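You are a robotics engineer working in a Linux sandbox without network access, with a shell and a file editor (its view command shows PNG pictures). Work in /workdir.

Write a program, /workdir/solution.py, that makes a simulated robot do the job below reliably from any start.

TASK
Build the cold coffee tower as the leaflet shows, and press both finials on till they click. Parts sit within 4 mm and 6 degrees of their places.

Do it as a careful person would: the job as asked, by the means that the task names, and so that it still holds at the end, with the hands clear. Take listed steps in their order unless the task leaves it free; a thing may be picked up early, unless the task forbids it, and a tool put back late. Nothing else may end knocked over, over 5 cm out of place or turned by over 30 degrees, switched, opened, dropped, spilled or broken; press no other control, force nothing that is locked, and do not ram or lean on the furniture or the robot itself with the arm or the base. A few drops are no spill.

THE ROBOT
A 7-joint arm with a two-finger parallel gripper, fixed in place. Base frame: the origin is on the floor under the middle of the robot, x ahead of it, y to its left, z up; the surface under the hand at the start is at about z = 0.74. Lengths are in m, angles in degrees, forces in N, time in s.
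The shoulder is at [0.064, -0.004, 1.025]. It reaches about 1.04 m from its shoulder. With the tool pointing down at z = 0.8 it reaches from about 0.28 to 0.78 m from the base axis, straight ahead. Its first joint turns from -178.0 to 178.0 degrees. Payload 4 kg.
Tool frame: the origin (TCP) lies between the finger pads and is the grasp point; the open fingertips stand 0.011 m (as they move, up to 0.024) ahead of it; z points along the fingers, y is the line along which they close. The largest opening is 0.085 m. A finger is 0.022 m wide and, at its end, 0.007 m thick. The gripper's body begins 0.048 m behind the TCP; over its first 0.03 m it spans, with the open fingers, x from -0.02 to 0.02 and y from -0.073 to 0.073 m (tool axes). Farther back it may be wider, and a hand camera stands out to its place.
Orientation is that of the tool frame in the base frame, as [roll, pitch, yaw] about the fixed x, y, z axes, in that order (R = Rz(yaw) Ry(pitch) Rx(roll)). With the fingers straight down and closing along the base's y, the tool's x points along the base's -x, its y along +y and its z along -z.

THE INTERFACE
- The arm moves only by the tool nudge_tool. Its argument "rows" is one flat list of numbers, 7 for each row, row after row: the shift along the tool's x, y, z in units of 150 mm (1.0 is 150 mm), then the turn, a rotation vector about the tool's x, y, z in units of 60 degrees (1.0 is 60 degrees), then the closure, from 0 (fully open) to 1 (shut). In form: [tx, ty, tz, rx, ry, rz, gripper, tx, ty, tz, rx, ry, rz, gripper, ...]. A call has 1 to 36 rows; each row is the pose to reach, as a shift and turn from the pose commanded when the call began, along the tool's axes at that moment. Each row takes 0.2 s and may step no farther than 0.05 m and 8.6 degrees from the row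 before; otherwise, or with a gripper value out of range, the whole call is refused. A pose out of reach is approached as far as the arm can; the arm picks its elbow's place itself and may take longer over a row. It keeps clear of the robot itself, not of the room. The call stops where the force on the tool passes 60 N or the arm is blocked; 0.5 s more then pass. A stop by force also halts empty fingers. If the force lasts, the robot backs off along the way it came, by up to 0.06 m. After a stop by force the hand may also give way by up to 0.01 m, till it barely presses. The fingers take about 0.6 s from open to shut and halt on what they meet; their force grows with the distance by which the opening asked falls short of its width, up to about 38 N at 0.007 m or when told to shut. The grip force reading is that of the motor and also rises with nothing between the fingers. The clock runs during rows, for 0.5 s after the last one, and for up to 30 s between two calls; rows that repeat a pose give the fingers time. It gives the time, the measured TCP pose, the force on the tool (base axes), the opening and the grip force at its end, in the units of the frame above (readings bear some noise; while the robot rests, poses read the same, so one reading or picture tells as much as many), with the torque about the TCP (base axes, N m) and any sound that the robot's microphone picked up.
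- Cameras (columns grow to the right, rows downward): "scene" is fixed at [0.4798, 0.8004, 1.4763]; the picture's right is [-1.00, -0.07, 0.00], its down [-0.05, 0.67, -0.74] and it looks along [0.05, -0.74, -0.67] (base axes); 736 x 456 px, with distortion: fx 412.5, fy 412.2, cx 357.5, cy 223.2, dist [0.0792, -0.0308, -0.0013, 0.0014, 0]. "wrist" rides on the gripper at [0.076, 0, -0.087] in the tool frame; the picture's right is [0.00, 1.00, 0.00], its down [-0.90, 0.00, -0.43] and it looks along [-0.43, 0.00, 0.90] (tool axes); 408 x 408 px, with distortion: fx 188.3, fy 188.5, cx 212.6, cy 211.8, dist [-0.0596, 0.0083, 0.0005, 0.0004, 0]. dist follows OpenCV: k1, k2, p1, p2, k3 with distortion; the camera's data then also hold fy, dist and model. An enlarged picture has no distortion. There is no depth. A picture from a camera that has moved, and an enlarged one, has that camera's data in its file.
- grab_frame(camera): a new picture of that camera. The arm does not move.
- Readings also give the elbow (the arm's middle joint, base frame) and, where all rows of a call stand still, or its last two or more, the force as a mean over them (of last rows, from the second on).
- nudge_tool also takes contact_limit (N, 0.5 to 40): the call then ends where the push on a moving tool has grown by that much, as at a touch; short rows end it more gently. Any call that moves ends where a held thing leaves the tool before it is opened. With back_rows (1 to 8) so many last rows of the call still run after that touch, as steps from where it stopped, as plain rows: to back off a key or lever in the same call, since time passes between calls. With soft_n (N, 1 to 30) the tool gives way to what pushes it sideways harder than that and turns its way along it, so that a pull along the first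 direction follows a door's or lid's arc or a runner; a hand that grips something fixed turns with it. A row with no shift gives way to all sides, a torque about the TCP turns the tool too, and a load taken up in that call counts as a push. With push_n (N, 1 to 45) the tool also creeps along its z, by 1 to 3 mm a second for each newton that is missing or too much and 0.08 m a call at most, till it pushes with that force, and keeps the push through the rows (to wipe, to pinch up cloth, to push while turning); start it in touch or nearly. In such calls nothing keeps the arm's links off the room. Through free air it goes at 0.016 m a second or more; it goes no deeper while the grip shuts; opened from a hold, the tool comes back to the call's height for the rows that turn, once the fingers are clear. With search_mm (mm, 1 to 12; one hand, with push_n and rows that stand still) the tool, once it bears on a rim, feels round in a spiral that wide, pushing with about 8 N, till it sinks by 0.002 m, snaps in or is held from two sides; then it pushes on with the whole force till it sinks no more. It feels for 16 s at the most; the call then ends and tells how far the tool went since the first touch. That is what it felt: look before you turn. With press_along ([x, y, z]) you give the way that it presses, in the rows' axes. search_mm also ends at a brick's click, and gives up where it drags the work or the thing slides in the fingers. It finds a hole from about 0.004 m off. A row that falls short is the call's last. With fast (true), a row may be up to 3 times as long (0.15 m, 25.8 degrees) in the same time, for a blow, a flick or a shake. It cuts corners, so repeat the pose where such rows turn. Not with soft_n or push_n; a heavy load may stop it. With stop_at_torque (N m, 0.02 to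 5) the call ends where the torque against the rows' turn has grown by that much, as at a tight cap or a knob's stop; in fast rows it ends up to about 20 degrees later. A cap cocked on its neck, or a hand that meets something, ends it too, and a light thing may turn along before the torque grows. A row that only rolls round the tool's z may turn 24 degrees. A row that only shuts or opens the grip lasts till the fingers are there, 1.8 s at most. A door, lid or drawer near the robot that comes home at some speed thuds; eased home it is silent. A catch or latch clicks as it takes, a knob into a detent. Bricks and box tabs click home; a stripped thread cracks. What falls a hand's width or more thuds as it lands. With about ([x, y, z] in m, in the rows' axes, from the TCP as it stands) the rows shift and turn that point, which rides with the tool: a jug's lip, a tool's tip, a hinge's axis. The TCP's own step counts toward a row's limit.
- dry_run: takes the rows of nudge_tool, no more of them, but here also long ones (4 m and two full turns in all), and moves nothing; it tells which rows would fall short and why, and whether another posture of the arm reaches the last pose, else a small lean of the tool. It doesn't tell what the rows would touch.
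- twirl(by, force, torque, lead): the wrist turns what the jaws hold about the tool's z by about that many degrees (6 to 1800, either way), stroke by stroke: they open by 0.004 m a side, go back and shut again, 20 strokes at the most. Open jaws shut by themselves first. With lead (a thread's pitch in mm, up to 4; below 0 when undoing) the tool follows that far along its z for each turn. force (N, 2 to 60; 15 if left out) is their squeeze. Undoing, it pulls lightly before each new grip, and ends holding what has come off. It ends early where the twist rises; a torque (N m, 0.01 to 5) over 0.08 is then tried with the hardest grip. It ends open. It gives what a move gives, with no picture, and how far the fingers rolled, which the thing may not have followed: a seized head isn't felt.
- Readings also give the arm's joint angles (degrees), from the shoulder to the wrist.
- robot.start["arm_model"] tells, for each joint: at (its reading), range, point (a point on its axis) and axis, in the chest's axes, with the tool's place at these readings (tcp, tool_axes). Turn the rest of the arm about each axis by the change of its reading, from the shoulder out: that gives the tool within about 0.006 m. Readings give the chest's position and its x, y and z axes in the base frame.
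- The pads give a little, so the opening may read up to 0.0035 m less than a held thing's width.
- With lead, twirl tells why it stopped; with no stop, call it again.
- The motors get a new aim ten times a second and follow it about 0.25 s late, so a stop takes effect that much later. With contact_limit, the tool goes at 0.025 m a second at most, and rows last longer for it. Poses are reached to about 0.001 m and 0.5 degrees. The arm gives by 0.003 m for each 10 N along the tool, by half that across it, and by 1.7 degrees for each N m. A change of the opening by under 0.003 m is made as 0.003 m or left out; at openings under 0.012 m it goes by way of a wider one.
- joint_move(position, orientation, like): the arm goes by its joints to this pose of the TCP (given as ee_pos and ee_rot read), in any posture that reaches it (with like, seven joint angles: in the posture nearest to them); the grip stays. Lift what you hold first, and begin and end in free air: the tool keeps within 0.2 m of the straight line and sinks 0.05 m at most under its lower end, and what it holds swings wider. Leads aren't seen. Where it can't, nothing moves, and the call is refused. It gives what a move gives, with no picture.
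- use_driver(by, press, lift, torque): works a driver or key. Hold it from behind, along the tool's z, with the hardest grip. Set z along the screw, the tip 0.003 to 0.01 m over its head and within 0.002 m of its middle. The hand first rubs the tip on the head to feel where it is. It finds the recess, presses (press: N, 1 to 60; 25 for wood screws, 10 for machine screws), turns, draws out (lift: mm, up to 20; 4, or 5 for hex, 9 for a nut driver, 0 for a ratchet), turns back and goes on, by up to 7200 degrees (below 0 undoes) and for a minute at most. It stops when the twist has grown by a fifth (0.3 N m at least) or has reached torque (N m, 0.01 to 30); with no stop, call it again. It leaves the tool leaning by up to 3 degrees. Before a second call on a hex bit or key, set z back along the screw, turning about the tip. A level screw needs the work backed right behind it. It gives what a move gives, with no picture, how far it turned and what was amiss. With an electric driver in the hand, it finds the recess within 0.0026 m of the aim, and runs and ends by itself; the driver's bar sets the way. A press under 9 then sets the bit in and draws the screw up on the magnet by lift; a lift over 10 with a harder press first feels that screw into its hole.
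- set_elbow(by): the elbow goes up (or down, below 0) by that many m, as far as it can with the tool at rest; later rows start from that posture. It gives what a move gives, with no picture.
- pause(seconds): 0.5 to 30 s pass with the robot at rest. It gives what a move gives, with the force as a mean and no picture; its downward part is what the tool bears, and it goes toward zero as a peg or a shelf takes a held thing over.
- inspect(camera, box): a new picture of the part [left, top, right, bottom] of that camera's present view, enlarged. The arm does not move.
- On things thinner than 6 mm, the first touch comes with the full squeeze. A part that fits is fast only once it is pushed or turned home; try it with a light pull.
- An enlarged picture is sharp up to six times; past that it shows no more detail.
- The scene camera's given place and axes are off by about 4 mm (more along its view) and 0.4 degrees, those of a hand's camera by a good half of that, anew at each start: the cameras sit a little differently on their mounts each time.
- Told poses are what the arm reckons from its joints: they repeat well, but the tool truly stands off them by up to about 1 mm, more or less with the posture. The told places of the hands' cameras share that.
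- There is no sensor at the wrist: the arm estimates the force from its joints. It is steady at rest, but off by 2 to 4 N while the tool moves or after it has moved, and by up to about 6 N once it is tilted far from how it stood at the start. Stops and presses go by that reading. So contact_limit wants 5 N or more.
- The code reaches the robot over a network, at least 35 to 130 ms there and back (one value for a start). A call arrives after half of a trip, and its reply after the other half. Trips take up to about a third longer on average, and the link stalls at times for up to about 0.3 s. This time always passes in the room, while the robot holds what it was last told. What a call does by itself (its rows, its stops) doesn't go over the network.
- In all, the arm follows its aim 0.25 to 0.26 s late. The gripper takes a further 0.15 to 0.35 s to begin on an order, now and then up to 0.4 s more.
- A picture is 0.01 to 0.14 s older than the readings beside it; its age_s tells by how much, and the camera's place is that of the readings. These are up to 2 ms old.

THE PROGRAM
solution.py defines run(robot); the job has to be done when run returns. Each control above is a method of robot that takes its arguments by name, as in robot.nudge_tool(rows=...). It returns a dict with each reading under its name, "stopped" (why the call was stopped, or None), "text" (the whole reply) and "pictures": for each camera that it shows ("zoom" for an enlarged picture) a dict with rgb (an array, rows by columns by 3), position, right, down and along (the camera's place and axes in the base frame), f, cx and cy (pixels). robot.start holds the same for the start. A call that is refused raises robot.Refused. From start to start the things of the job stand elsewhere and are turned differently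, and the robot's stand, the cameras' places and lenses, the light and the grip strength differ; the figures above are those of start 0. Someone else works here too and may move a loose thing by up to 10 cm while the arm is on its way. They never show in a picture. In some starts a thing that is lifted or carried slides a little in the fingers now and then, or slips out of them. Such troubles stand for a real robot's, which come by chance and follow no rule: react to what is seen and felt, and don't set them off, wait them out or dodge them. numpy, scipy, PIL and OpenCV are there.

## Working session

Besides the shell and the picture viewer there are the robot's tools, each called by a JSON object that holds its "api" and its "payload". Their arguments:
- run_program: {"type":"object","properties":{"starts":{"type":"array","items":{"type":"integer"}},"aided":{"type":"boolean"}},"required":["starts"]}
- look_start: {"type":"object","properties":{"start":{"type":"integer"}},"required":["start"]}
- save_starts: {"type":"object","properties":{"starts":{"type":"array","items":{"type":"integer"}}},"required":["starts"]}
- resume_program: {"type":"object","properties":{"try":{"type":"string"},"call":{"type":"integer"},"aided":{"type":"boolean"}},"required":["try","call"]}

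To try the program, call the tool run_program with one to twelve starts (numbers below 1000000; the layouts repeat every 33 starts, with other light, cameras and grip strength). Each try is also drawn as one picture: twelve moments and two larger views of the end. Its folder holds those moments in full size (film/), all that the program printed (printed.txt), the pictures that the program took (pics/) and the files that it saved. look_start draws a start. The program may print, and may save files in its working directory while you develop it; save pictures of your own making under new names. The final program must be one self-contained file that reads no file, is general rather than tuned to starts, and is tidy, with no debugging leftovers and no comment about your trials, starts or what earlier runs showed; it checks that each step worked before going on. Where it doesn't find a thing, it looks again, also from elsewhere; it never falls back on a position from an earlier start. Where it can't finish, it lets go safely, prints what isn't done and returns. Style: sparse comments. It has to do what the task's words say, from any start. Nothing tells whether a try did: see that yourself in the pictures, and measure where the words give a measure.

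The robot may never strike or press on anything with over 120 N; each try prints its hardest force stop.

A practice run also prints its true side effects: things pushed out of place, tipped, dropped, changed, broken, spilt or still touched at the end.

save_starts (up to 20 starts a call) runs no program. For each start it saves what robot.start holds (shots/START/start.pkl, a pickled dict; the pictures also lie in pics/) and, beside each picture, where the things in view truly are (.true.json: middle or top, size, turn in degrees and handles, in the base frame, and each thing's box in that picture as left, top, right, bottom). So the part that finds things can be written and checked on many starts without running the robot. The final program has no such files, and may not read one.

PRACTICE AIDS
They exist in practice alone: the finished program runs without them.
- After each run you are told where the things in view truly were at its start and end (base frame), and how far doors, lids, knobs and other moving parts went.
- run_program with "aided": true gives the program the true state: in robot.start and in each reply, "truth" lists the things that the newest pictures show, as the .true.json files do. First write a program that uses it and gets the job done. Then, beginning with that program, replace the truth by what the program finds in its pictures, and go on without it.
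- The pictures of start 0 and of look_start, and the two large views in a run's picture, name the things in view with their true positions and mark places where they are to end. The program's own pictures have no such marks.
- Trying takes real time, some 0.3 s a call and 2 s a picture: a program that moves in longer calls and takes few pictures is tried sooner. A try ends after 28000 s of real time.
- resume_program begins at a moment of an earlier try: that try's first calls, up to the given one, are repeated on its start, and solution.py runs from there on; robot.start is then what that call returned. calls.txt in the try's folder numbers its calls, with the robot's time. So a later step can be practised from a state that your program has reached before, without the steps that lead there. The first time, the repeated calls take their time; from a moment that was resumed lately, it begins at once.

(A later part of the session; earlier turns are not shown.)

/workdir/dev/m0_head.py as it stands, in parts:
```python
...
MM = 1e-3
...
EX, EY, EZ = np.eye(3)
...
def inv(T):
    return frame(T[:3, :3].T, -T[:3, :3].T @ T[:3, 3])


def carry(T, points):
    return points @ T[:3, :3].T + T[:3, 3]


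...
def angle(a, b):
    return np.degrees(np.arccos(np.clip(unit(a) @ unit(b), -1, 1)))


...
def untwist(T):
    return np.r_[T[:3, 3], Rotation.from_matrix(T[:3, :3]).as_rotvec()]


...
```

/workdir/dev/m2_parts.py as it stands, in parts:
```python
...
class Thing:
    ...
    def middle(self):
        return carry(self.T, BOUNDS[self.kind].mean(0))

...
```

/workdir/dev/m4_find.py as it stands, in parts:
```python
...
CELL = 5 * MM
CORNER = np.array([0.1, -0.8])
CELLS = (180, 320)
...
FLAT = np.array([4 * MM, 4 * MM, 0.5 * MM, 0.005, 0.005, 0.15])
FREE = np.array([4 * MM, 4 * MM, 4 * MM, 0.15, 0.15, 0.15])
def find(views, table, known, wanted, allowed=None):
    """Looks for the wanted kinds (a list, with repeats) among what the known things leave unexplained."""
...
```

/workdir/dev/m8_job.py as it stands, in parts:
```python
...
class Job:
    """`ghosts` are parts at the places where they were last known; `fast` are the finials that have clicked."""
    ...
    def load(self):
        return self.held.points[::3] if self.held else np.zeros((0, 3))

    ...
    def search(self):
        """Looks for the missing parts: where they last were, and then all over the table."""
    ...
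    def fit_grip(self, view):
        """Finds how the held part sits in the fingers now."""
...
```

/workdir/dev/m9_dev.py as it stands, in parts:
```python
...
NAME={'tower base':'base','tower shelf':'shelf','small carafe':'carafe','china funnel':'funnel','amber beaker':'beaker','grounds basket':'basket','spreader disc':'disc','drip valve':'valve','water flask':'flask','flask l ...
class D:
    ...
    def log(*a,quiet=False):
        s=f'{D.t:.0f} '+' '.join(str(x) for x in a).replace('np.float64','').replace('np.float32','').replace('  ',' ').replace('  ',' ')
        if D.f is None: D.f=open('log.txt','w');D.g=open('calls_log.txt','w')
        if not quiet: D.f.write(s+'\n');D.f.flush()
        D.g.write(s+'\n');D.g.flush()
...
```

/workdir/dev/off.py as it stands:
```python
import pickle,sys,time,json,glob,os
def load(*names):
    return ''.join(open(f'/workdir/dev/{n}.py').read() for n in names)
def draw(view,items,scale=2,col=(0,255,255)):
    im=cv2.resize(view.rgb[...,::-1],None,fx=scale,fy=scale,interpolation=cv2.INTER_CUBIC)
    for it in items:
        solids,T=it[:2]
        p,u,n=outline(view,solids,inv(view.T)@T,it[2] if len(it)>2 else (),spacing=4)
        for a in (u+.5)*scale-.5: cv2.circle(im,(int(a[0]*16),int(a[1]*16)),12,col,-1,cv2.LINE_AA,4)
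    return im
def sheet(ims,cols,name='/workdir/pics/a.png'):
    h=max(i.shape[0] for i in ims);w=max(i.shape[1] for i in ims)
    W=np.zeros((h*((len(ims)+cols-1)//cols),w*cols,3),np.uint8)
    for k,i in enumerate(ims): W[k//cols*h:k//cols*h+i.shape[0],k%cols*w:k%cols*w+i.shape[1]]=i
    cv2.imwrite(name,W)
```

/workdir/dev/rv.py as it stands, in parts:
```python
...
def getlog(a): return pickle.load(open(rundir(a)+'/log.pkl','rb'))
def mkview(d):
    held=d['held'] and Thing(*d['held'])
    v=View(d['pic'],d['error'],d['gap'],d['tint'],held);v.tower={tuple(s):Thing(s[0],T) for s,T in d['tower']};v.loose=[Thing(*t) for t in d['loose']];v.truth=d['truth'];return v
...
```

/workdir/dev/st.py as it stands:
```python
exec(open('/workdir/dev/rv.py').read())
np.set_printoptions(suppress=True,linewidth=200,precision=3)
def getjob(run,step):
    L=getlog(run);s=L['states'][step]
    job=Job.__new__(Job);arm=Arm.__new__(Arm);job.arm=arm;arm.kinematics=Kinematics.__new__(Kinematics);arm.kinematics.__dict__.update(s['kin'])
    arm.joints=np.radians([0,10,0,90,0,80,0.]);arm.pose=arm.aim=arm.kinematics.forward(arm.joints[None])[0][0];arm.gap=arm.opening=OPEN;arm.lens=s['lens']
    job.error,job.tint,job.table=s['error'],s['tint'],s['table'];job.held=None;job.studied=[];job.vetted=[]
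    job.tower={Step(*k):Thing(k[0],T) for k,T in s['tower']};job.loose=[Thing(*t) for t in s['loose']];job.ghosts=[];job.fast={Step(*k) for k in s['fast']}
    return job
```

```bash
cd /workdir; export OMP_NUM_THREADS=1 OPENBLAS_NUM_THREADS=1; S=0.75 C=4 python3 dev/rv.py 018_start40 90p 91p 95p 96p 90 91 95 96; sed -n 60,330p dev/m4_find.py
```

```text
        front = t <= self.depth[y, x]
        return y[front], x[front], t[front], colour[front]

    def add(self, thing):
        y, x, t, colour = self.cover(thing)
        self.depth[y, x] = t
        self.best[y, x] = np.maximum(self.ll[y, x, colour], self.ll[y, x].max(1) - 0.7 if thing.kind == 'leaflet' else -9)

    def bareness(self, thing):
        """For each pixel of the thing, how much better the table's colour fits than its own."""
        y, x, _, colour = self.cover(thing)
        return self.ll[y, x, GREEN] - self.ll[y, x, colour]

    def gain(self, points, colour):
        """How much better the pixels of these points are explained by their colours."""
        u = np.rint(self.pixels(points)).astype(int)
        x, y = u[..., 0].clip(0, self.shape[1] - 1), u[..., 1].clip(0, self.shape[0] - 1)
        shown = (x == u[..., 0]) & (y == u[..., 1]) & (np.linalg.norm(points - self.eye, axis=-1) < self.depth[y, x] + 0.004)
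        return shown * (self.ll[y, x, colour] - self.best[y, x])


def table_top(views):
    """Which cells of the ground plan belong to the table."""
    votes = np.zeros(CELLS)
    for view in views:
        canvas = Canvas(view, np.ones(CELLS, bool))
        seen = canvas.depth > 0
        votes += plan_of(canvas, (seen * np.where(canvas.ll.argmax(2) == GREEN, 1, -0.5)).astype(np.float32), TABLE)
    labels, _ = ndimage.label(ndimage.binary_opening(votes > 0.2, iterations=2))
    sizes = np.bincount(labels.ravel(), minlength=2)
    cells = np.argwhere(labels == 1 + sizes[1:].argmax())[:, ::-1].astype(np.int32)
    mask = np.zeros(CELLS, np.uint8)
    return cv2.fillConvexPoly(mask, cv2.convexHull(cells), 1) > 0 if len(cells) else mask > 0


def plan_of(canvas, image, z):
    """An image of the canvas as it falls on the ground plan at height z."""
    H = canvas.P @ [[0, CELL, CORNER[0]], [CELL, 0, CORNER[1]], [0, 0, z], [0, 0, 1]]
    return cv2.warpPerspective(image, H, CELLS[::-1], flags=cv2.INTER_LINEAR | cv2.WARP_INVERSE_MAP)


def resting(kind, tilt):
    """The pose of a thing that rests at this tilt on z = 0, with its middle over the origin."""
    R = turn(EX, tilt)
    middle = R @ BOUNDS[kind].mean(0)
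    return frame(R, [-middle[0], -middle[1], -(SKIN[kind][0] @ R[2]).min()])


def footing(kind, tilt, xy, things):
    """The height on which a thing with its middle at each xy would rest."""
    z = np.full(len(xy), TABLE)
    for board in things:
        if board.kind in BOARDS[1:] and kind not in BOARDS:
            slab = board.solids[0]
            p = carry(inv(board.T), np.c_[xy, z])
            top = board.T[2, 3] + 2 * slab.half[2]
            z[(np.abs(p[:, :2]) < slab.half[:2]).all(1)] = top
            for x, r in slab.holes:
                if r > 0.01 and tilt == 0 and kind in SHOULDER:
                    z[np.hypot(p[:, 0] - x, p[:, 1]) < 0.008] = max(TABLE, top - SHOULDER[kind])
    return z


def seeds(canvases, kinds, things, allowed, rng):
    """Likely poses for each kind, from a dense search of the ground plan."""
    step, levels = 6 * MM, 26
    volume = np.zeros((levels, *CELLS, len(SAMPLES)), np.float32)
    for c in canvases:
        gain = np.maximum(c.ll - c.best[..., None], -2.5) * (c.depth > 0)[..., None]
        for k in range(0, len(SAMPLES), 4):
            image = np.ascontiguousarray(gain[..., k:k + 4])
            for level in range(levels):
                volume[level, ..., k:k + 4] += plan_of(c, image, TABLE + level * step)
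    strides = np.array(volume.strides) // volume.itemsize
    evidence = volume[:12].max(0)
    for kind in kinds:
        skin, _, colours = SKIN[kind]
        wide = kind in BOARDS
        near = ndimage.maximum_filter(evidence[..., np.unique(colours)].max(2), 5) > 1.5
        cells = np.argwhere(near & allowed)
        cells = cells[(cells % 2 == 0).all(1)] if wide else cells
        for board in things:
            if board.kind == 'peg board' and 'post' in kind:
                for peg in board.solids[1:]:
                    yield Thing(kind, board.T @ frame(p=peg.at + EZ * 0.012))
                cells = cells[footing(kind, 0, cells * CELL + CORNER, [board]) == TABLE]
            if board.kind == 'rack' and kind in SHOULDER:
                for x, _ in board.solids[0].holes:
                    yield Thing(kind, board.T @ frame(p=[x, 0, 0.03 - SHOULDER[kind]]))
        xy = cells * CELL + CORNER
        for tilt in RESTS.get(kind, (0,)) if len(cells) else ():
            T, points, shades = resting(kind, tilt), [], []
            for eye in ring(5) * 0.16 + EZ * 0.4:
                rays = unit(carry(T, skin[rng.integers(len(skin), size=30 if wide else 16)]) - eye)
                t, colour = cast(SOLIDS[kind], T, eye, rays)
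                hit = np.isfinite(t)
                points.append(eye + rays[hit] * t[hit, None])
                shades.append(colour[hit])
            points, shades = np.vstack(points), np.concatenate(shades)
            low = points[:, 2] < (levels - 1) * step
            points, shades = points[low], shades[low]
            z = footing(kind, tilt, xy, things)
            yaws = (np.arange(-130, -49, 5) if kind == 'leaflet' else np.arange(0, 180, 6) if wide
                    else np.arange(0, 360, 20) if tilt % 180 else np.zeros(1))
            origin = (np.c_[np.rint((z - TABLE) / step).astype(int), cells] @ strides[:3]).astype(np.int32)
            scores = []
            for yaw in yaws:
                offset = np.rint(points @ turn(EZ, yaw).T / [CELL, CELL, step]).astype(int) @ strides[[1, 2, 0]]
                scores.append(volume.take(origin[:, None] + (offset + shades).astype(np.int32), mode='clip').mean(1))
            scores = np.array(scores)
            stubby = kind in ('funnel', 'valve', 'finial')
            for rank in range(COUNT[kind] + 1):
                spot = np.linalg.norm(xy - xy[scores.max(0).argmax()], axis=1) < (0.05 if wide else 0.025)
                local = scores * spot
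                for _ in range(1 if wide or tilt % 180 == 0 else 8 if stubby and rank < COUNT[kind] else 2):
                    j, i = np.unravel_index(local.argmax(), local.shape)
                    if local[j, i] > 0.3:
                        yield Thing(kind, frame(turn(EZ, yaws[j]), np.r_[xy[i], z[i]]) @ T)
                    local[np.abs((yaws - yaws[j] + 180) % 360 - 180) < (30 if stubby else 90)] = 0
                scores[:, spot] = 0


def settle(thing, canvases, spread, rng):
    """Shifts and turns a thing about its middle till its colours lie best on the pictures."""
    skin, normals, colours = SKIN[thing.kind]
    pick = rng.permutation(len(skin))[:900 if thing.kind in BOARDS else 450]
    middle = thing.middle
    p, n, colours = carry(thing.T, skin[pick]), normals[pick] @ thing.T[:3, :3].T, colours[pick]
    samples = []
    for c in canvases:
        u = c.pixels(p)
        if ((u > 0) & (u < c.shape[::-1])).all(1).any():
            rays = unit(p - c.eye)
            facing = -(rays * n).sum(1)
            free = cast(thing.solids, thing.T, c.eye, rays)[0] > np.linalg.norm(p - c.eye, axis=1) - 2 * MM
            samples.append((c, np.flatnonzero(np.where(facing > 0, free, facing > -0.3))))
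    x, width = np.zeros(6), np.array(spread, float)
    for _ in range(9):
        tries = x + rng.normal(size=(40, 6)) * width
        R = np.swapaxes(Rotation.from_rotvec(tries[:, 3:]).as_matrix(), 1, 2)
        points, facings = (p - middle) @ R + middle + tries[:, None, :3], n @ R
        score = np.zeros(len(tries))
        for c, i in samples:
            d = c.eye - points[:, i]
            area = np.maximum(0, (d * facings[:, i]).sum(2)) / (d * d).sum(2) ** 1.5
            score += (area * c.gain(points[:, i], colours[i])).sum(1)
        elite = tries[np.argsort(-score)[:7]]
        x, width = elite.mean(0), 0.5 * width + 0.5 * elite.std(0)
    return Thing(thing.kind, nudged(thing, x))


def nudged(thing, x):
    middle = thing.middle
    return frame(p=middle) @ twist(x) @ frame(p=-middle) @ thing.T


def worth(thing, canvases):
    """How much the thing adds to explaining the pictures, how far its materials' colours fall
    short on average, and how many pixels show it."""
    gain, miss, count = 0, np.zeros(len(SAMPLES)), np.zeros(len(SAMPLES))
    for c in canvases:
        y, x, _, colour = c.cover(thing)
        if len(y):
            ll = c.ll[y, x, colour]
            gain += (ll - c.best[y, x]).sum()
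            miss += np.bincount(colour, c.ll[y, x].max(1) - ll, len(SAMPLES))
            count += np.bincount(colour, minlength=len(SAMPLES))
    weight = count ** 0.3 * (count > 0.03 * count.sum())
    return gain, (weight * miss / np.maximum(count, 1)).sum() / max(weight.sum(), 1), count.sum()


def screens_for(thing, view, others):
    near = [t for t in others if t is not thing and t.kind != 'leaflet'
            and np.linalg.norm(t.middle - thing.middle) < 0.25]
    return [(t.solids, t.T) for t in near] + hand_screens(view)


def shows(view, thing):
    return view.inside(view.pixels(carry(inv(view.T), thing.points[::7]))).sum() > 8


def refine(thing, views, others, spread, reach=4 * MM):
    """The thing as its edges place it, and how well the edges bear it out."""
    views = [v for v in views if shows(v, thing)]
    x, support = fit_edges([(v, thing.solids, lambda x, v=v: inv(v.T) @ nudged(thing, x), screens_for(thing, v, others))
                            for v in views], spread, reach)
    return Thing(thing.kind, nudged(thing, x)), sum(s * n for s, n in support) / (1 + sum(n for _, n in support))


FLAT = np.array([4 * MM, 4 * MM, 0.5 * MM, 0.005, 0.005, 0.15])
FREE = np.array([4 * MM, 4 * MM, 4 * MM, 0.15, 0.15, 0.15])


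def find(views, table, known, wanted, allowed=None):
    """Looks for the wanted kinds (a list, with repeats) among what the known things leave unexplained."""
    rng = np.random.default_rng(0)
    canvases = [Canvas(v, table, known) for v in views]
    allowed = ndimage.binary_dilation(table, iterations=3) & (True if allowed is None else allowed)
    found, wanted = [], list(wanted)
    small = [k for k in SOLIDS if k not in BOARDS]
    for stage in (('leaflet', 'rack', 'base'), ('peg board', 'shelf'), small, BOARDS, small):
        kinds, wide = [k for k in stage if k in wanted], stage is not small
        if not kinds:
            continue
        ranked = [[np.inf, seed, None] for seed in seeds(canvases, kinds, known + found, allowed, rng)]
        while ranked:
            ranked.sort(key=lambda r: r[0])
            claim, thing, trust = ranked.pop()
            if thing.kind not in wanted or claim <= 0:
                continue
            gain, miss, count = worth(thing, canvases)
            value = gain * np.exp(-0.5 * miss) * (2 if trust is None else trust)
            if value < 0.95 * claim:
                ranked.append([value, thing, trust])
            elif trust is None:
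                for width in (5, 2) if thing.kind == 'leaflet' else (1,):
                    thing = settle(thing, canvases, FLAT * [width, width, 0, 0, 0, 0.4 if wide else 1], rng)
                ranked.append([np.inf, thing, 1])
                if 5 < thing.tilt < 175 and not wide and thing.kind not in ('funnel', 'valve', 'finial'):
                    ranked.append([np.inf, settle(thing, canvases, FREE * 1.3, rng), 1])
            elif trust == 1:
                flat = wide or not 5 < thing.tilt < 175
                thing, support = refine(thing, views, known + found, FLAT * [1, 1, 2, 5, 5, 1] if flat else FREE * 0.7,
                                        (12 if thing.kind == 'leaflet' else 4) * MM)
                thing.stats = [round(support, 2)]  #D
                if support > 0.14:
                    ranked.append([np.inf, thing, min(0.99, support / 0.45) * (0.75 if thing.tilt > 110 else 1)])
            elif gain > max(100, 0.6 * count) and miss < 1.6:
                thing.stats += [round(gain / max(count, 1), 2), round(miss, 2), int(count)]  #D
                found.append(thing)
                wanted.remove(thing.kind)
                for c in canvases:
                    c.add(thing)
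    return found


PADS = [Board((21.7, b - a, 37.5), BLACK, at=(-0.4, side * (42.9 + (a + b) / 2), -25.3))
        for side in (-1, 1) for a, b in ((0, 1.6), (1.6, 6.8))]


def calibrate(views, boards, fingers):
    """Finds how the camera sits on its mount, from the boards and the finger pads; corrects the views."""
    error = inv(views[0].told) @ views[0].T

    def pose(i, x):
        return nudged(boards[i], np.r_[x[7 + 3 * i:9 + 3 * i], x[6], 0, 0, x[9 + 3 * i]])

    sightings = [(v, PADS, lambda x: inv(MOUNT @ error @ twist(x[:6])), ()) for v in fingers]
    for i, board in enumerate(boards):
        board.T = frame(turn(EZ, np.degrees(np.arctan2(board.T[1, 0], board.T[0, 0]))), np.r_[board.T[:2, 3], TABLE])
        sightings += [(v, board.solids, lambda x, v=v, i=i: inv(v.told @ error @ twist(x[:6])) @ pose(i, x),
                       screens_for(board, v, ())) for v in views if shows(v, board)]
    x, _ = fit_edges(sightings, [3 * MM] * 3 + [0.008] * 3 + [0.5 * MM] + [4 * MM, 4 * MM, 0.03] * len(boards), 5 * MM)
    for i, board in enumerate(boards):
        board.T = pose(i, x)
    for v in views + fingers:
        v.T = v.told @ error @ twist(x[:6])
    return error @ twist(x[:6])
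```

View /workdir/pics/a.png

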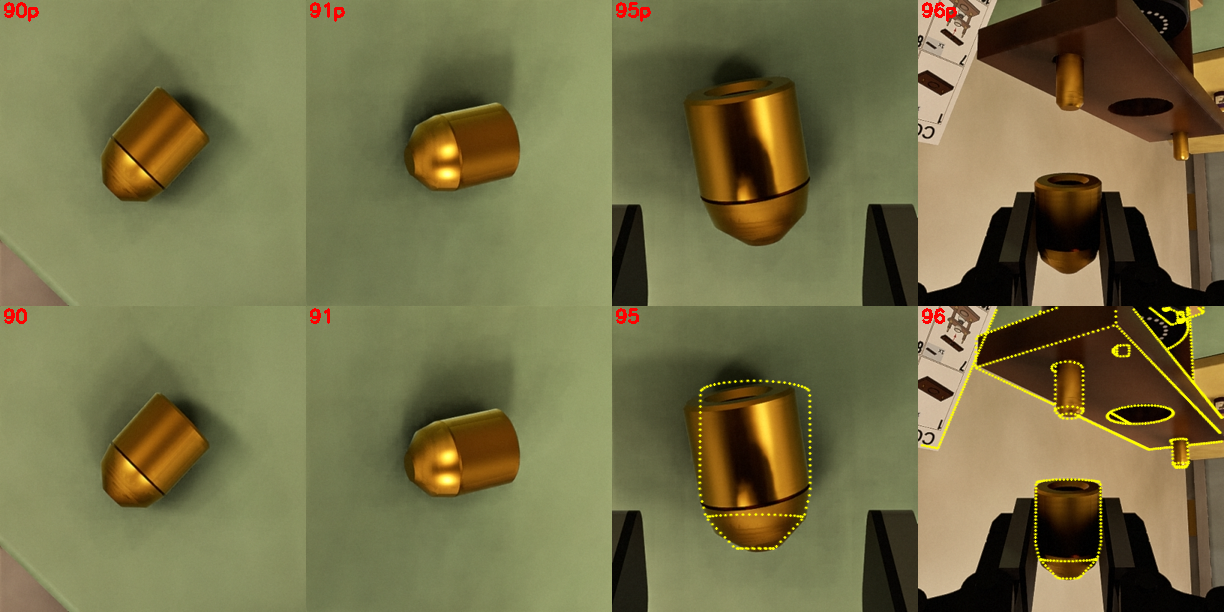

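```bash
cd /workdir; export OMP_NUM_THREADS=1 OPENBLAS_NUM_THREADS=1; cat dev/m3_fit.py | sed -n 28,112p; grep -h " found " runs/01[5-8]*/log.txt | sed 's/\[.*\]//' | awk '{print $3,$4,$5,$6}' | grep finial | awk '{printf "%s/%s ",$2,$3}'; echo; grep -h " grip " runs/01[5-8]*/log.txt | python3 -c "
import sys,re
for l in sys.stdin:
    m=re.search(r's([\d.]+) \((.*?)\) free s([\d.]+) \((.*?)\)',l);a,b=float(m[1]),float(m[3])
    if b>1.15*a+.02 or a<.2: print(l.strip()[:130])
" | head -40
```

```text
            self.ll = likelihoods(half, self.tint)
        return self.ll

    def pixels(self, p):
        """Picture coordinates of points given in the camera's frame."""
        return p[..., :2] / np.maximum(p[..., 2:], 1e-3) * self.f + self.c

    def inside(self, u, margin=2):
        return ((u > margin) & (u < self.size - 1 - margin)).all(-1)

    def crossings(self, u, n, reach):
        """Edges that cross the normals n within reach pixels of u: their offsets and strengths."""
        k = np.arange(-reach, reach + 1, dtype=float)
        at = (u[:, None] + n[:, None] * k[:, None]).astype(np.float32)
        gx, gy = (cv2.remap(g, at, None, cv2.INTER_LINEAR) for g in (self.gx, self.gy))
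        across = ((gx * n[:, :1, None] + gy * n[:, 1:, None]) ** 2).sum(2)
        square = across / ((gx ** 2 + gy ** 2).sum(2) + 1e-6)
        g = np.sqrt(across)
        a, b, c = g[:, :-2], g[:, 1:-1], g[:, 2:]
        peak = (b > a) & (b >= c)
        offset = k[1:-1] + np.where(peak, 0.5 * (a - c) / np.minimum(a - 2 * b + c, -1e-6), 0)
        return offset, peak * b / (b + 4) * np.minimum(b / 1.5, 1) * square[:, 1:-1] ** 6


def hidden(solids, eye, points, slack=0.6 * MM):
    rays = points - eye
    length = np.linalg.norm(rays, axis=1)
    out = np.zeros(len(points), bool)
    for s in solids:
        if not s.clear:
            out |= s.trace(eye, rays / length[:, None])[0] < length - slack
    return out


def outline(view, solids, T, screens=(), spacing=5):
    """The edges of solids at T (camera frame) that the view shows: points, pixels and normals."""
    eye = inv(T)[:3, 3]
    step = max(spacing * np.linalg.norm(eye) / view.f, 1.2 * MM)
    p, t = (np.vstack(a) for a in zip(*[s.edges(eye, step) for s in solids]))
    u = view.pixels(carry(T, p))
    d = view.pixels(carry(T, p + t * 1e-4)) - u
    keep = view.inside(u) & (np.linalg.norm(d, axis=1) > 0.25e-4 * view.f / np.linalg.norm(eye))
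    keep[keep] = ~hidden(solids, eye, p[keep])
    for others, S in screens:
        M = inv(S) @ view.T
        keep[keep] = ~hidden(others, M[:3, 3], carry(M @ T, p[keep]), 1.5 * MM)
    return p[keep], u[keep], unit(d[keep])[:, ::-1] * [1, -1]


def fit_edges(sightings, spread, reach=3 * MM):
    """Finds the parameters x that lay the models' edges on the pictures' edges.

    A sighting is (view, solids, place, screens), where place(x) is the model's pose in the
    camera's frame; spread is the prior's deviation for each parameter. Returns x and, for each
    sighting, how well its edges are borne out (0 to 1) and how many there are."""
    spread = np.asarray(spread, float)
    x = np.zeros(len(spread))
    support = [(0.0, 0)] * len(sightings)
    for blur in [reach * 0.55 ** i for i in range(8) if reach * 0.55 ** i > 0.3 * MM] + [0]:
        terms = []
        for i, (view, solids, place, screens) in enumerate(sightings):
            T = place(x)
            p, u, n = outline(view, solids, T, screens)
            if len(p) < 8:
                support[i] = (0.0, 0)
                continue
            sigma = max(0.8, blur * view.f / carry(T, p)[:, 2].mean())
            J = np.column_stack([((view.pixels(carry(place(x + 1e-5 * e), p)) - u) * n).sum(1) / 1e-5
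                                 for e in np.eye(len(x))])
            terms.append((i, J, sigma, *view.crossings(u, n, int(2.5 * sigma + 3))))
        dx = np.zeros(len(x))
        for _ in range(8):
            H, g = np.diag(spread ** -2), -x / spread ** 2
            for i, J, sigma, offset, strength in terms:
                w = strength * np.exp(-0.5 * ((offset - (J @ dx)[:, None]) / sigma) ** 2)
                support[i] = (float(w.max(1).mean()), len(w))
                total = w.sum(1)
                weight = total / (total + 0.25) / sigma ** 2 * 0.3
                H += J.T * weight @ J
                g += J.T @ (weight * (w * offset).sum(1) / (total + 1e-9))
            dx = np.linalg.solve(H, g)
        x = x + dx
    return x, support


87/0.35 89/0.28 90/0.31 87/0.37 90/0.39 89/0.39 89/0.39 89/0.35 88/0.43 87/0.33 88/0.32 90/0.32 89/0.33 88/0.3 88/0.37 90/0.33 88/0.32 89/0.32 89/0.39 89/0.32 87/0.41 89/0.33 88/0.33 88/0.45 87/0.28 88/0.36 90/0.31 87/0.32 88/0.42 87/0.38 87/0.31 89/0.44 89/0.4 91/0.3 87/0.36 91/0.39 69/0.18 89/0.32 90/0.26 89/0.33 91/0.31 89/0.29 91/0.34 89/0.37 87/0.31 89/0.35 89/0.31 88/0.34 92/0.31 92/0.29 1/0.25 88/0.42 88/0.31 1/0.4 89/0.36 89/0.43 92/0.43 90/0.37 
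517  grip s0.15 (-1.1 -1.3 0.7 0.2 -0.5 0.2) free s0.51 (-0.7 0.1 7.4 -0.0 -0.3 0.3) v67 true(0.7 -1.6 -5.3) tilt 0/1
538  grip s0.29 (-0.5 -0.1 0.3 0.0 -0.7 -0.1) free s0.36 (-0.4 -0.1 -1.1 0.0 -3.6 -0.1) v67 true(-0.8 0.2 1.8) tilt 3/1
529  grip s0.29 (-0.7 0.1 0.9 -0.1 -0.5 0.0) free s0.38 (-2.5 0.0 3.8 -0.1 0.5 0.0) v67 true(-0.6 1.3 -0.1) tilt 0/1
357  grip s0.29 (1.1 0.0 1.5 0.0 1.1 -0.0) free s0.36 (-0.2 -0.0 3.5 0.0 0.2 -0.1) v54 true(-0.1 -1.8 -0.1) tilt 2/1
446  grip s0.20 (-0.8 -0.1 0.9 0.0 0.0 -0.0) free s0.31 (-3.0 -0.1 4.2 0.0 -1.7 0.0) v65 true(-0.1 -0.3 0.6) tilt 1/0
573  grip s0.18 (-0.2 -0.1 0.8 0.0 -0.1 0.0) free s0.26 (-3.2 -0.0 4.3 -0.1 1.8 0.0) v83 true(0.6 1.0 -0.1) tilt 0/0
689  grip s0.07 (-0.2 0.1 -0.1 -0.0 -0.3 0.0) free s0.42 (0.8 0.0 7.4 0.0 -0.8 0.1) v99 true(0.6 -1.0 -6.5) tilt 0/0
746  grip s0.26 (-0.2 -0.0 0.4 0.0 -0.0 -0.0) free s0.32 (0.0 -0.0 2.4 0.0 -5.6 -0.0) v107
841  grip s0.28 (-0.7 -0.1 1.4 -0.0 0.3 0.0) free s0.35 (-1.6 -0.0 2.0 0.0 1.6 -0.0) v117 true(1.0 -0.2 0.5) tilt 0/0
922  grip s0.19 (1.4 0.2 0.9 -0.1 -0.3 0.0) free s0.26 (0.6 -0.1 4.2 0.4 -1.2 -0.2) v127
391  grip s0.31 (-0.1 0.0 0.2 0.1 0.3 -0.0) free s0.41 (-0.0 0.0 3.0 0.1 -0.1 0.0) v59 true(-0.3 0.3 -2.5) tilt 0/0
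353  grip s0.16 (-1.5 -0.0 -0.4 0.0 0.6 0.0) free s0.24 (-2.8 0.0 0.2 -0.2 4.1 -0.2) v54 true(-1.0 -2.4 -0.4) tilt 4/1
582  grip s0.23 (-0.5 0.0 1.3 0.0 -0.2 -0.1) free s0.32 (-1.8 0.0 2.3 0.0 2.8 -0.1) v85
319  grip s0.16 (-1.1 1.4 1.1 -0.3 -0.5 -0.1) free s0.56 (-1.1 -0.0 7.5 0.0 0.1 -0.1) v51 true(-0.2 1.5 -5.1) tilt 1/1
390  grip s0.28 (-0.8 0.1 0.8 -0.2 -0.3 0.0) free s0.37 (-2.7 0.0 3.9 -0.2 0.8 0.0) v61 true(-1.3 1.2 0.1) tilt 1/0
200  grip s0.25 (0.6 0.0 2.5 -0.0 -0.1 0.0) free s0.31 (-0.2 0.0 4.0 -0.0 -1.2 -0.0) v31 true(-2.0 1.1 -1.5) tilt 0/0
283  grip s0.21 (1.0 -0.1 2.1 0.0 1.2 -0.1) free s0.45 (-0.9 0.0 6.0 0.0 -0.4 -0.0) v43 true(-1.8 1.0 -2.9) tilt 0/1
503  grip s0.22 (-1.6 -0.1 0.0 0.0 0.2 -0.0) free s0.31 (-3.4 -0.0 3.9 -0.0 -2.9 -0.0) v75
377  grip s0.25 (-0.6 0.1 0.8 0.1 -0.4 0.0) free s0.31 (-1.8 -0.0 3.2 0.1 -0.1 -0.0) v53 true(0.7 0.1 0.6) tilt 0/1
203  grip s0.24 (-0.8 0.1 0.4 0.1 -0.8 -0.0) free s0.31 (-3.5 0.1 3.8 0.1 0.2 -0.0) v28 true(1.5 1.0 0.7) tilt 1/0
465  grip s0.23 (0.4 -0.2 0.8 -0.0 -0.1 0.0) free s0.29 (-1.2 -0.0 3.5 0.0 0.9 -0.0) v72 true(-0.4 1.5 0.4) tilt 0/0
553  grip s0.33 (-0.2 0.0 1.1 -0.1 -0.9 -0.0) free s0.42 (-1.4 -0.0 2.8 -0.1 -0.7 -0.0) v84 true(-0.5 1.5 -1.7) tilt 0/1
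641  grip s0.15 (-0.0 -0.0 -0.2 -0.0 -0.1 0.0) free s0.25 (1.3 -0.1 1.0 0.0 -9.0 0.0) v96
672  grip s0.19 (-0.4 0.0 -0.5 0.0 0.1 -0.0) free s0.24 (-1.0 0.0 -0.8 0.0 3.6 -0.0) v100
680  grip s0.18 (-0.3 0.0 -0.4 -0.0 0.1 0.0) free s0.25 (-1.6 0.0 -0.6 -0.0 6.4 0.0) v101
538  grip s0.26 (-0.7 -0.0 -0.4 0.0 -0.2 -0.0) free s0.32 (1.6 -0.0 -1.1 -0.0 -4.0 0.0) v75
344  grip s0.16 (-0.7 -0.0 1.3 0.1 -0.6 -0.0) free s0.16 (-1.0 -0.0 1.6 0.1 -0.6 -0.0) v51 true(-0.4 0.1 1.1) tilt 0/1
611  grip s0.19 (-0.8 0.0 -0.3 0.0 0.2 0.0) free s0.20 (-1.0 -0.0 -0.1 0.0 0.3 0.0) v85
861  grip s0.18 (0.7 -0.1 0.3 -0.0 -1.1 0.0) free s0.18 (0.7 -0.1 0.3 -0.0 -1.2 0.0) v116
897  grip s0.19 (-0.5 -0.1 0.8 -0.1 -0.2 0.0) free s0.19 (-0.5 -0.1 0.8 -0.1 -0.2 0.0) v121
930  grip s0.18 (-0.7 -0.1 1.2 -0.3 -0.2 0.1) free s0.18 (-0.8 -0.1 1.3 -0.3 -0.2 0.1) v126
965  grip s0.18 (1.2 0.1 -0.3 0.2 -1.2 -0.0) free s0.18 (1.2 0.1 -0.3 0.2 -1.3 -0.0) v131
1000  grip s0.19 (-1.0 -0.1 1.0 -0.2 -0.5 0.0) free s0.19 (-1.0 -0.1 1.1 -0.2 -0.5 0.0) v136
1037  grip s0.19 (-0.5 -0.0 0.5 0.0 -0.3 -0.0) free s0.19 (-0.6 -0.1 0.5 0.1 -0.4 -0.0) v141
230  grip s0.07 (0.2 -0.3 0.1 0.0 0.1 -0.0) free s0.17 (4.0 -0.4 4.8 0.0 -6.8 -0.0) v35 true(-0.9 -1.2 -26.0) tilt 1/0
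238  grip s0.11 (-0.0 0.0 0.1 0.0 -0.2 0.0) free s0.40 (-3.6 0.3 17.2 0.1 -0.7 0.0) v36 true(-2.1 -1.3 -18.4) tilt 0/0
410  grip s0.23 (0.4 0.0 -0.7 -0.0 0.2 -0.0) free s0.33 (-2.7 -0.0 -2.9 0.0 11.1 0.0) v62 true(-0.9 1.0 -0.8) tilt 1/1
697  grip s0.19 (-0.6 0.0 1.7 0.0 -0.2 -0.0) free s0.20 (-0.8 0.0 2.0 0.1 -0.2 -0.0) v104
```

```bash
cd /workdir; export OMP_NUM_THREADS=1 OPENBLAS_NUM_THREADS=1; cat > dev/mk_sets.py <<'E'
# collects held-part views and seek groups from runs into /workdir/dev/sets/*.pkl
exec(open('/workdir/dev/st.py').read())
import re
os.makedirs('dev/sets',exist_ok=True)
for d in sorted(glob.glob('runs/0[1-9][0-9]_*')):
    run=d[5:]
    if int(run[:3])<15 or not os.path.exists(d+'/log.pkl') or os.path.exists(f'dev/sets/{run}.pkl'): continue
    L=getlog(run);held=[];seeks=[];cur=None;last=None
    for l in open(d+'/calls_log.txt'):
        m=re.search(r' view (\d+)',l)
        if m:
            last=int(m[1])
            if cur: cur['views'].append(last)
        elif ' grip s' in l: held.append((last,L['views'][last]))
        elif ' seek ' in l:
            m=re.search(r"seek (\[.*?\]) \[(.*?)\] ([\d.]+)",l);cur=dict(kinds=eval(m[1]),spot=np.array(m[2].split(),float),radius=float(m[3]),views=[],found=[]);seeks.append(cur)
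        elif cur and ' found ' in l: cur['found'].append(l.strip());cur['done']=1
        elif re.search(' take |STEP|search all|TROUBLE',l): cur=None
    for s in seeks: s['data']=[L['views'][i] for i in s['views']]
    pickle.dump(dict(held=held,seeks=seeks,table=L['table']),open(f'dev/sets/{run}.pkl','wb'))
E
python3 dev/mk_sets.py; du -sh dev/sets; df -h /workdir | tail -1
cat > dev/t_grip.py <<'E'
exec(open('/workdir/dev/st.py').read())
from collections import defaultdict
files=sorted(glob.glob('dev/sets/*.pkl'));k=int(sys.argv[1]);R=[]
for f in files[k::2]:
    for i,d in pickle.load(open(f,'rb'))['held']:
        v=mkview(d);job=Job.__new__(Job);job.held=v.held;job.error=d['error'];before=v.held;D.log=lambda *a,**k:0
        s=job.fit_grip(v);th=Thing(before.kind,v.tool@job.held.T)
        c=[np.array(t['centre'])-carry(th.T,EZ*t['size'][2]/2) for t in d['truth'] if NAME.get(t['name'],t['name'])==th.kind]
        e=min(c,key=np.linalg.norm)*1e3 if c else None
        R.append((f[9:-4],i,th.kind,s,np.r_[(job.held.middle-before.middle)*1e3,np.degrees(untwist(job.held.T@inv(before.T))[4])],e if e is not None and np.linalg.norm(e)<40 else None,angle(v.tool[:3,2],-EZ)))
pickle.dump(R,open(f'/tmp/grip{k}.pkl','wb'))
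E
cat > dev/t_grip2.py <<'E'
import pickle,numpy as np
np.set_printoptions(precision=1,suppress=True)
R=pickle.load(open('/tmp/grip0.pkl','rb'))+pickle.load(open('/tmp/grip1.pkl','rb'))
for k in sorted({r[2] for r in R}):
    r=[x for x in R if x[2]==k];m=np.array([x[4] for x in r]);e=np.array([x[5] for x in r if x[5] is not None]).reshape(-1,3)
    print(k,len(r),'s %.2f min %.2f'%(np.median([x[3] for x in r]),min(x[3] for x in r)),'move',np.median(m,0),'sd',m.std(0),*(('xy',np.percentile(np.hypot(*e.T[:2]),[50,90,100]),'z',np.percentile(e[:,2],[0,50,100])) if len(e) else ()))
for x in R:
    if np.linalg.norm(x[4][:3])>3.5 or abs(x[4][3])>4 or x[5] is not None and (np.hypot(*x[5][:2])>2.8 or abs(x[5][2])>3): print(x[0][1:].replace('_start',':'),x[1],x[2],'%.2f'%x[3],x[4],x[5],round(x[6]))
E
time (python3 dev/t_grip.py 0 & python3 dev/t_grip.py 1; wait); python3 dev/t_grip2.py
```

```text
403M	dev/sets
/dev/vda        252G  4.7G   77G   6% /
basket 24 s 0.29 min 0.21 move [-0.8 -0.   0.6 -0.6] sd [1.3 0.1 1.3 2.5] xy [0.8 1.3 5.2] z [-2.6  0.4  3.4]
beaker 25 s 0.25 min 0.16 move [-0.6  0.   1.  -0.5] sd [0.6 0.1 0.8 1. ] xy [0.9 1.4 2.1] z [-0.   0.9  1.7]
carafe 24 s 0.32 min 0.24 move [-0.2 -0.   0.2  0.4] sd [0.7 0.1 0.4 0.3] xy [1.4 1.9 2. ] z [-1.   0.1  0.8]
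disc 24 s 0.32 min 0.23 move [-0.9 -0.   1.1  0. ] sd [0.5 0.1 0.4 0.4] xy [0.8 1.2 1.9] z [-0.5  0.5  1.6]
finial 53 s 0.26 min 0.19 move [-0.2 -0.   0.1 -0.2] sd [0.8 0.1 0.8 1.9]
flask 31 s 0.26 min 0.18 move [-0.6 -0.   1.1 -0.3] sd [0.7 0.1 0.6 0.3]
funnel 24 s 0.32 min 0.25 move [-0.2  0.   0.2 -0.4] sd [0.5 0.1 0.7 0.4] xy [0.8 1.6 2.3] z [-1.6 -0.3  0.6]
lid 19 s 0.32 min 0.25 move [-0.6 -0.   0.8 -0.2] sd [0.6 0.1 0.9 0.4]
long post 50 s 0.37 min 0.23 move [-0.3  0.   0.2 -0.3] sd [0.5 0.1 0.7 0.2] xy [0.9 1.4 1.9] z [-1.2  0.4  1.2]
medium post 48 s 0.31 min 0.20 move [-0.3 -0.   0.3 -0.3] sd [0.6 0.1 0.6 0.2] xy [0.8 1.3 3. ] z [-0.5  0.5  3.5]
shelf 72 s 0.47 min 0.35 move [-0.5  0.   1.1 -0.3] sd [0.5 0.  1.4 0.2] xy [0.7 1.2 2.1] z [-0.2  0.9  1.6]
short post 56 s 0.31 min 0.17 move [-0.3 -0.   0.6 -0.5] sd [1.  0.1 2.4 0.9] xy [0.9 2.9 4.8] z [-21.2   0.2   1.8]
valve 21 s 0.42 min 0.34 move [-0.6 -0.   1.1  0.4] sd [0.7 0.  0.7 0.4] xy [0.5 1.1 1.2] z [-0.4  0.8  1.7]
15:0 67 shelf 0.51 [-0.8  0.1  7.4 -0.3] [ 0.4 -0.   1.3] 0
16:12 54 short post 0.36 [-0.1 -0.   3.5  0.2] [-1.2 -3.8 -1.2] 78
16:12 55 short post 0.36 [ 0.   0.  -0.1  0.1] [-0.9 -2.9 -0.8] 78
16:12 56 short post 0.35 [-0. -0.  0.  0.] [-1.5 -4.  -1.1] 78
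16:12 65 short post 0.31 [-3.5 -0.1  4.3 -1.7] [-0.4  3.5 -1.3] 78
16:12 66 short post 0.31 [ 0.1 -0.  -0.2  0. ] [ 0.3  2.8 -0.8] 76
16:12 67 short post 0.31 [ 0.  -0.  -0.1  0. ] [-0.3  3.  -1.2] 76
16:12 83 basket 0.26 [-2.   0.   4.3  1.8] [-0.1 -0.6  3.4] 0
16:12 99 shelf 0.42 [ 0.5  0.   7.4 -0.8] [ 0.5 -0.1  1. ] 0
16:12 107 finial 0.32 [-1.9 -0.1  2.3 -5.6] None 55
16:12 127 lid 0.26 [ 0.1 -0.3  4.4 -1.2] None 24
16:8 51 shelf 0.56 [-1.  -0.   7.5  0.1] [-0.3  0.1  1.3] 0
16:8 61 basket 0.37 [-2.1  0.2  3.8  0.8] [-1.2 -0.5  2.9] 12
18:40 96 finial 0.25 [-1.6 -0.1  0.9 -9. ] None 55
18:40 101 finial 0.25 [ 0.3  0.  -0.5  6.4] None 46
15:8 67 basket 0.38 [-2.1  0.   3.8  0.5] [-0.6 -0.3  2.4] 12
16:27 54 beaker 0.24 [-0.6  0.2  2.2  4.1] [-0.3 -0.2  0.4] 55
18:37 43 shelf 0.45 [-1.   0.   6.  -0.4] [0.5 0.7 0.9] 0
18:37 75 finial 0.31 [-4.3  0.   3.8 -2.9] None 66
18:39 28 medium post 0.31 [-3.4  0.   3.8  0.2] [ 2.4 -1.8  3.5] 12
18:43 75 finial 0.32 [ 0.2 -0.  -1.1 -4. ] None 66
18:49 35 short post 0.17 [ 3.9 -0.4  4.9 -6.8] [ -4.5  -1.6 -21.2] 0
18:49 36 short post 0.40 [-3.7  0.3 17.3 -0.7] [-0.6 -0.8 -0.9] 7
18:52 62 basket 0.33 [ 4.8 -0.   0.1 11.1] [-4.1  3.2 -2.6] 35
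real	0m42.885s
user	1m20.915s
sys	0m0.499s
```

```bash
cd /workdir; export OMP_NUM_THREADS=1 OPENBLAS_NUM_THREADS=1; cat > dev/t_seek.py <<'E'
exec(open('/workdir/dev/st.py').read())
def redo(S,s):
    views=[mkview(d) for d in s['data']];v=views[-1];things=[*v.tower.values(),*v.loose]
    allowed=np.linalg.norm(np.indices(CELLS).transpose(1,2,0)*CELL+CORNER-s['spot'][:2],axis=2)<1.3*s['radius']
    return views,things,find(views,S['table'],things,s['kinds'],allowed)
if sys.argv[0].endswith('t_seek.py'):
  for f in sorted(glob.glob('dev/sets/*.pkl'))[int(sys.argv[1])::2]:
    S=pickle.load(open(f,'rb'));out=[]
    for s in S['seeks']:
        if len(s['views'])<2: continue
        t0=time.time();views,things,F=redo(S,s);D.things=views[-1].truth
        for th in F:
            c=[(np.linalg.norm(np.array(t['centre'])-carry(th.T,EZ*t['size'][2]/2))*1e3,t['tilt']) for t in D.things if NAME.get(t['name'],t['name'])==th.kind]
            e=min(c) if c and min(c)[0]<30 else None
            pickle.dump((f[9:-4],s['views'][0],th.kind,th.tilt,th.stats[0],e,time.time()-t0,th.T),open(f'/tmp/seek{sys.argv[1]}.pkl','ab'))
        if not F: print('none',f[9:-4],s['views'],s['kinds'],s['found'])
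E
cat > dev/t_seek2.py <<'E'
import pickle,numpy as np
R=[]
for k in(0,1):
    f=open(f'/tmp/seek{k}.pkl','rb')
    while f.peek(1): R.append(pickle.load(f))
print(len(R),'cpu',np.percentile([r[6] for r in R],[50,100]).round(1))
for k in sorted({r[2] for r in R}): print(k,' '.join(f'{r[3]:.0f}/{r[4]*100:.0f}'+(f'({r[5][0]:.0f},{r[3]-r[5][1]:.0f})' if r[5] and (r[5][0]>2.5 or abs(r[3]-r[5][1])>2.5) else '') for r in R if r[2]==k))
E
cat > /tmp/f.py <<'E'
exec(open('/workdir/dev/t_seek.py').read())
S=pickle.load(open('dev/sets/018_start40.pkl','rb'));s=[s for s in S['seeks'] if s['views'][0]==90][0]
_r=refine
def refine(thing,*a):
    t,sup=_r(thing,*a);y=lambda t:round(np.degrees(np.arctan2(t.T[1,2],t.T[0,2])))
    print(thing.kind,thing.middle.round(4),round(thing.tilt),y(thing),'->',t.middle.round(4),round(t.tilt),y(t),round(sup,2));return t,sup
views,things,F=redo(S,s)
t=F[0]
for i in range(3): t=refine(t,views,things,FREE*.7,4*MM)[0]
E
python3 /tmp/f.py
```

```text
finial [0.334 0.369 0.751] 90 -178 -> [0.335 0.369 0.75 ] 69 171 0.18
finial [0.337 0.369 0.751] 90 4 -> [0.345 0.369 0.75 ] 90 1 0.25
finial [0.338 0.369 0.751] 90 -1 -> [0.345 0.369 0.75 ] 90 1 0.25
finial [0.336 0.37  0.751] 90 16 -> [0.339 0.37  0.752] 98 8 0.09
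finial [0.334 0.369 0.751] 90 -162 -> [0.335 0.368 0.747] 91 -172 0.13
finial [0.334 0.369 0.751] 90 168 -> [0.335 0.369 0.75 ] 69 171 0.17
finial [0.336 0.37  0.755] 0 0 -> [0.34  0.371 0.753] 0 -124 0.07
finial [0.335 0.366 0.751] 90 -120 -> [0.335 0.369 0.747] 87 -118 0.04
finial [0.337 0.369 0.751] 90 -14 -> [0.339 0.37  0.751] 102 -11 0.12
finial [0.335 0.369 0.75 ] 69 171 -> [0.335 0.369 0.75 ] 68 171 0.18
finial [0.335 0.369 0.75 ] 68 171 -> [0.334 0.369 0.75 ] 68 171 0.18
finial [0.334 0.369 0.75 ] 68 171 -> [0.334 0.369 0.75 ] 68 171 0.18
```

```bash
cd /workdir; export OMP_NUM_THREADS=1 OPENBLAS_NUM_THREADS=1; cat > /tmp/f.py <<'E'
exec(open('/workdir/dev/t_seek.py').read())
S=pickle.load(open('dev/sets/018_start40.pkl','rb'));s=[s for s in S['seeks'] if s['views'][0]==90][0]
seeds_=[];_r=refine
def refine(thing,*a): seeds_.append(thing);return _r(thing,*a)
views,things,F=redo(S,s);y=lambda t:round(np.degrees(np.arctan2(t.T[1,2],t.T[0,2])))
for th in seeds_[:1]+seeds_[4:6]:
  for name,sp in(('flat',FLAT*[1,1,2,5,5,1]),('free',FREE*.7)):
    for reach in(4,2,1):
        t,sup=_r(th,views,things,sp,reach*MM);print(name,reach,t.middle.round(4),round(t.tilt),y(t),round(sup,2))
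t=_r(seeds_[0],views,things,FLAT*[1,1,2,5,5,1],1.5*MM)[0]
ims=[draw(v,[(t.solids,t.T)],3)[300:924,300:924] for v in views];sheet(ims,2)
E
python3 /tmp/f.py; sed -n '/^class Lathe/,/^class Board/p' dev/m1_solids.py
```

```text
flat 4 [0.334 0.369 0.75 ] 88 -180 0.41
flat 2 [0.334 0.369 0.75 ] 88 -180 0.4
flat 1 [0.334 0.369 0.75 ] 88 -180 0.4
free 4 [0.335 0.369 0.75 ] 69 171 0.18
free 2 [0.334 0.369 0.75 ] 88 -180 0.41
free 1 [0.334 0.369 0.75 ] 88 -180 0.41
flat 4 [0.334 0.369 0.75 ] 88 -180 0.4
flat 2 [0.334 0.369 0.75 ] 88 -180 0.4
flat 1 [0.334 0.369 0.75 ] 88 -180 0.4
free 4 [0.335 0.368 0.747] 91 -172 0.13
free 2 [0.334 0.369 0.75 ] 88 -180 0.4
free 1 [0.334 0.369 0.75 ] 88 -180 0.41
flat 4 [0.334 0.369 0.75 ] 88 -180 0.41
flat 2 [0.334 0.369 0.75 ] 88 -180 0.41
flat 1 [0.334 0.369 0.75 ] 88 -180 0.41
free 4 [0.335 0.369 0.75 ] 69 171 0.17
free 2 [0.334 0.369 0.75 ] 88 -180 0.41
free 1 [0.334 0.369 0.75 ] 88 -180 0.41
class Lathe:
    """A turned solid. The profile (mm) runs from the foot outward and up, as (r, z, colour)."""

    def __init__(self, profile, at=(0, 0), clear=False):
        self.r, self.z = np.array([p[:2] for p in profile], float).T * MM
        self.colour = []
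        for p in profile[:-1]:
            self.colour.append(p[2] if len(p) > 2 else self.colour[-1])
        self.at = np.r_[at, 0] * MM
        self.clear = clear
        self.dr, self.dz = np.diff(self.r), np.diff(self.z)
        self.normal = unit(np.c_[self.dz, -self.dr])

    def edges(self, eye, step):
        eye = eye - self.at
        points, tangents = [], []
        last = len(self.dr) - 1
        for i in np.flatnonzero(self.r > 0):
            a, b = max(i - 1, 0), min(i, last)
            u = ring(max(12, int(2 * np.pi * self.r[i] / step)))
            p = u * self.r[i] + EZ * self.z[i]
            if a != b and self.normal[a] @ self.normal[b] > 0.9 and self.colour[a] == self.colour[b]:
                facing = [((u * n[0] + EZ * n[1]) * (eye - p)).sum(1) > 0 for n in self.normal[[a, b]]]
                u, p = u[facing[0] != facing[1]], p[facing[0] != facing[1]]
            points.append(p)
            tangents.append(np.c_[-u[:, 1], u[:, 0], u[:, 2]])
        for i in np.flatnonzero(self.normal[:, 0] > 0.1):
            nr, nz = self.normal[i]
            c = (self.r[i] - nz * (eye[2] - self.z[i]) / nr) / max(np.hypot(eye[0], eye[1]), 1e-9)
            n = int(np.hypot(self.dr[i], self.dz[i]) / step + 0.5)
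            if abs(c) < 1 and n:
                t = (np.arange(n)[:, None] + 0.5) / n
                for a in np.arctan2(eye[1], eye[0]) + np.array([-1, 1]) * np.arccos(c):
                    u = np.array([np.cos(a), np.sin(a), 0])
                    along = u * self.dr[i] + EZ * self.dz[i]
                    points.append(u * self.r[i] + EZ * self.z[i] + t * along)
                    tangents.append(np.tile(unit(along), (n, 1)))
        return np.vstack(points) + self.at, np.vstack(tangents)

    def trace(self, eye, rays):
        """How far along each ray the solid is first met, and with which colour."""
        o = eye - self.at
        with np.errstate(all='ignore'):
            k = self.dr / self.dz
            r0 = self.r[:-1] + k * (o[2] - self.z[:-1])
            kz = k * rays[:, 2:]
            a = (rays[:, :2] ** 2).sum(1, keepdims=True) - kz ** 2
            b = (rays[:, :2] @ o[:2])[:, None] - r0 * kz
            root = np.sqrt(b ** 2 - a * (o[:2] @ o[:2] - r0 ** 2))
            t = (-b - np.sign(self.dz) * root) / a
            s = (o[2] + t * rays[:, 2:] - self.z[:-1]) / self.dz
            flat = self.dz == 0
            tf = (self.z[:-1][flat] - o[2]) / rays[:, 2:]
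            t[:, flat] = tf
            s[:, flat] = (np.hypot(o[0] + tf * rays[:, :1], o[1] + tf * rays[:, 1:2])
                          - self.r[:-1][flat]) / self.dr[flat]
        t[~((s >= 0) & (s <= 1) & (t > 0))] = np.inf
        return t.min(1), np.array(self.colour)[t.argmin(1)]

    def skin(self, step):
        """Points on the surface, with their normals and colours."""
        points, normals, colours = [], [], []
        for i, (nr, nz) in enumerate(self.normal):
            n = int(np.hypot(self.dr[i], self.dz[i]) / step + 0.7)
            for t in (np.arange(n) + 0.5) / max(n, 1):
                r = self.r[i] + t * self.dr[i]
                u = ring(max(3, int(2 * np.pi * r / step + 0.5)))
                points.append(u * r + EZ * (self.z[i] + t * self.dz[i]) + self.at)
                normals.append(u * nr + EZ * nz)
                colours += [self.colour[i]] * len(u)
        return np.vstack(points), np.vstack(normals), np.array(colours)


class Board:
```

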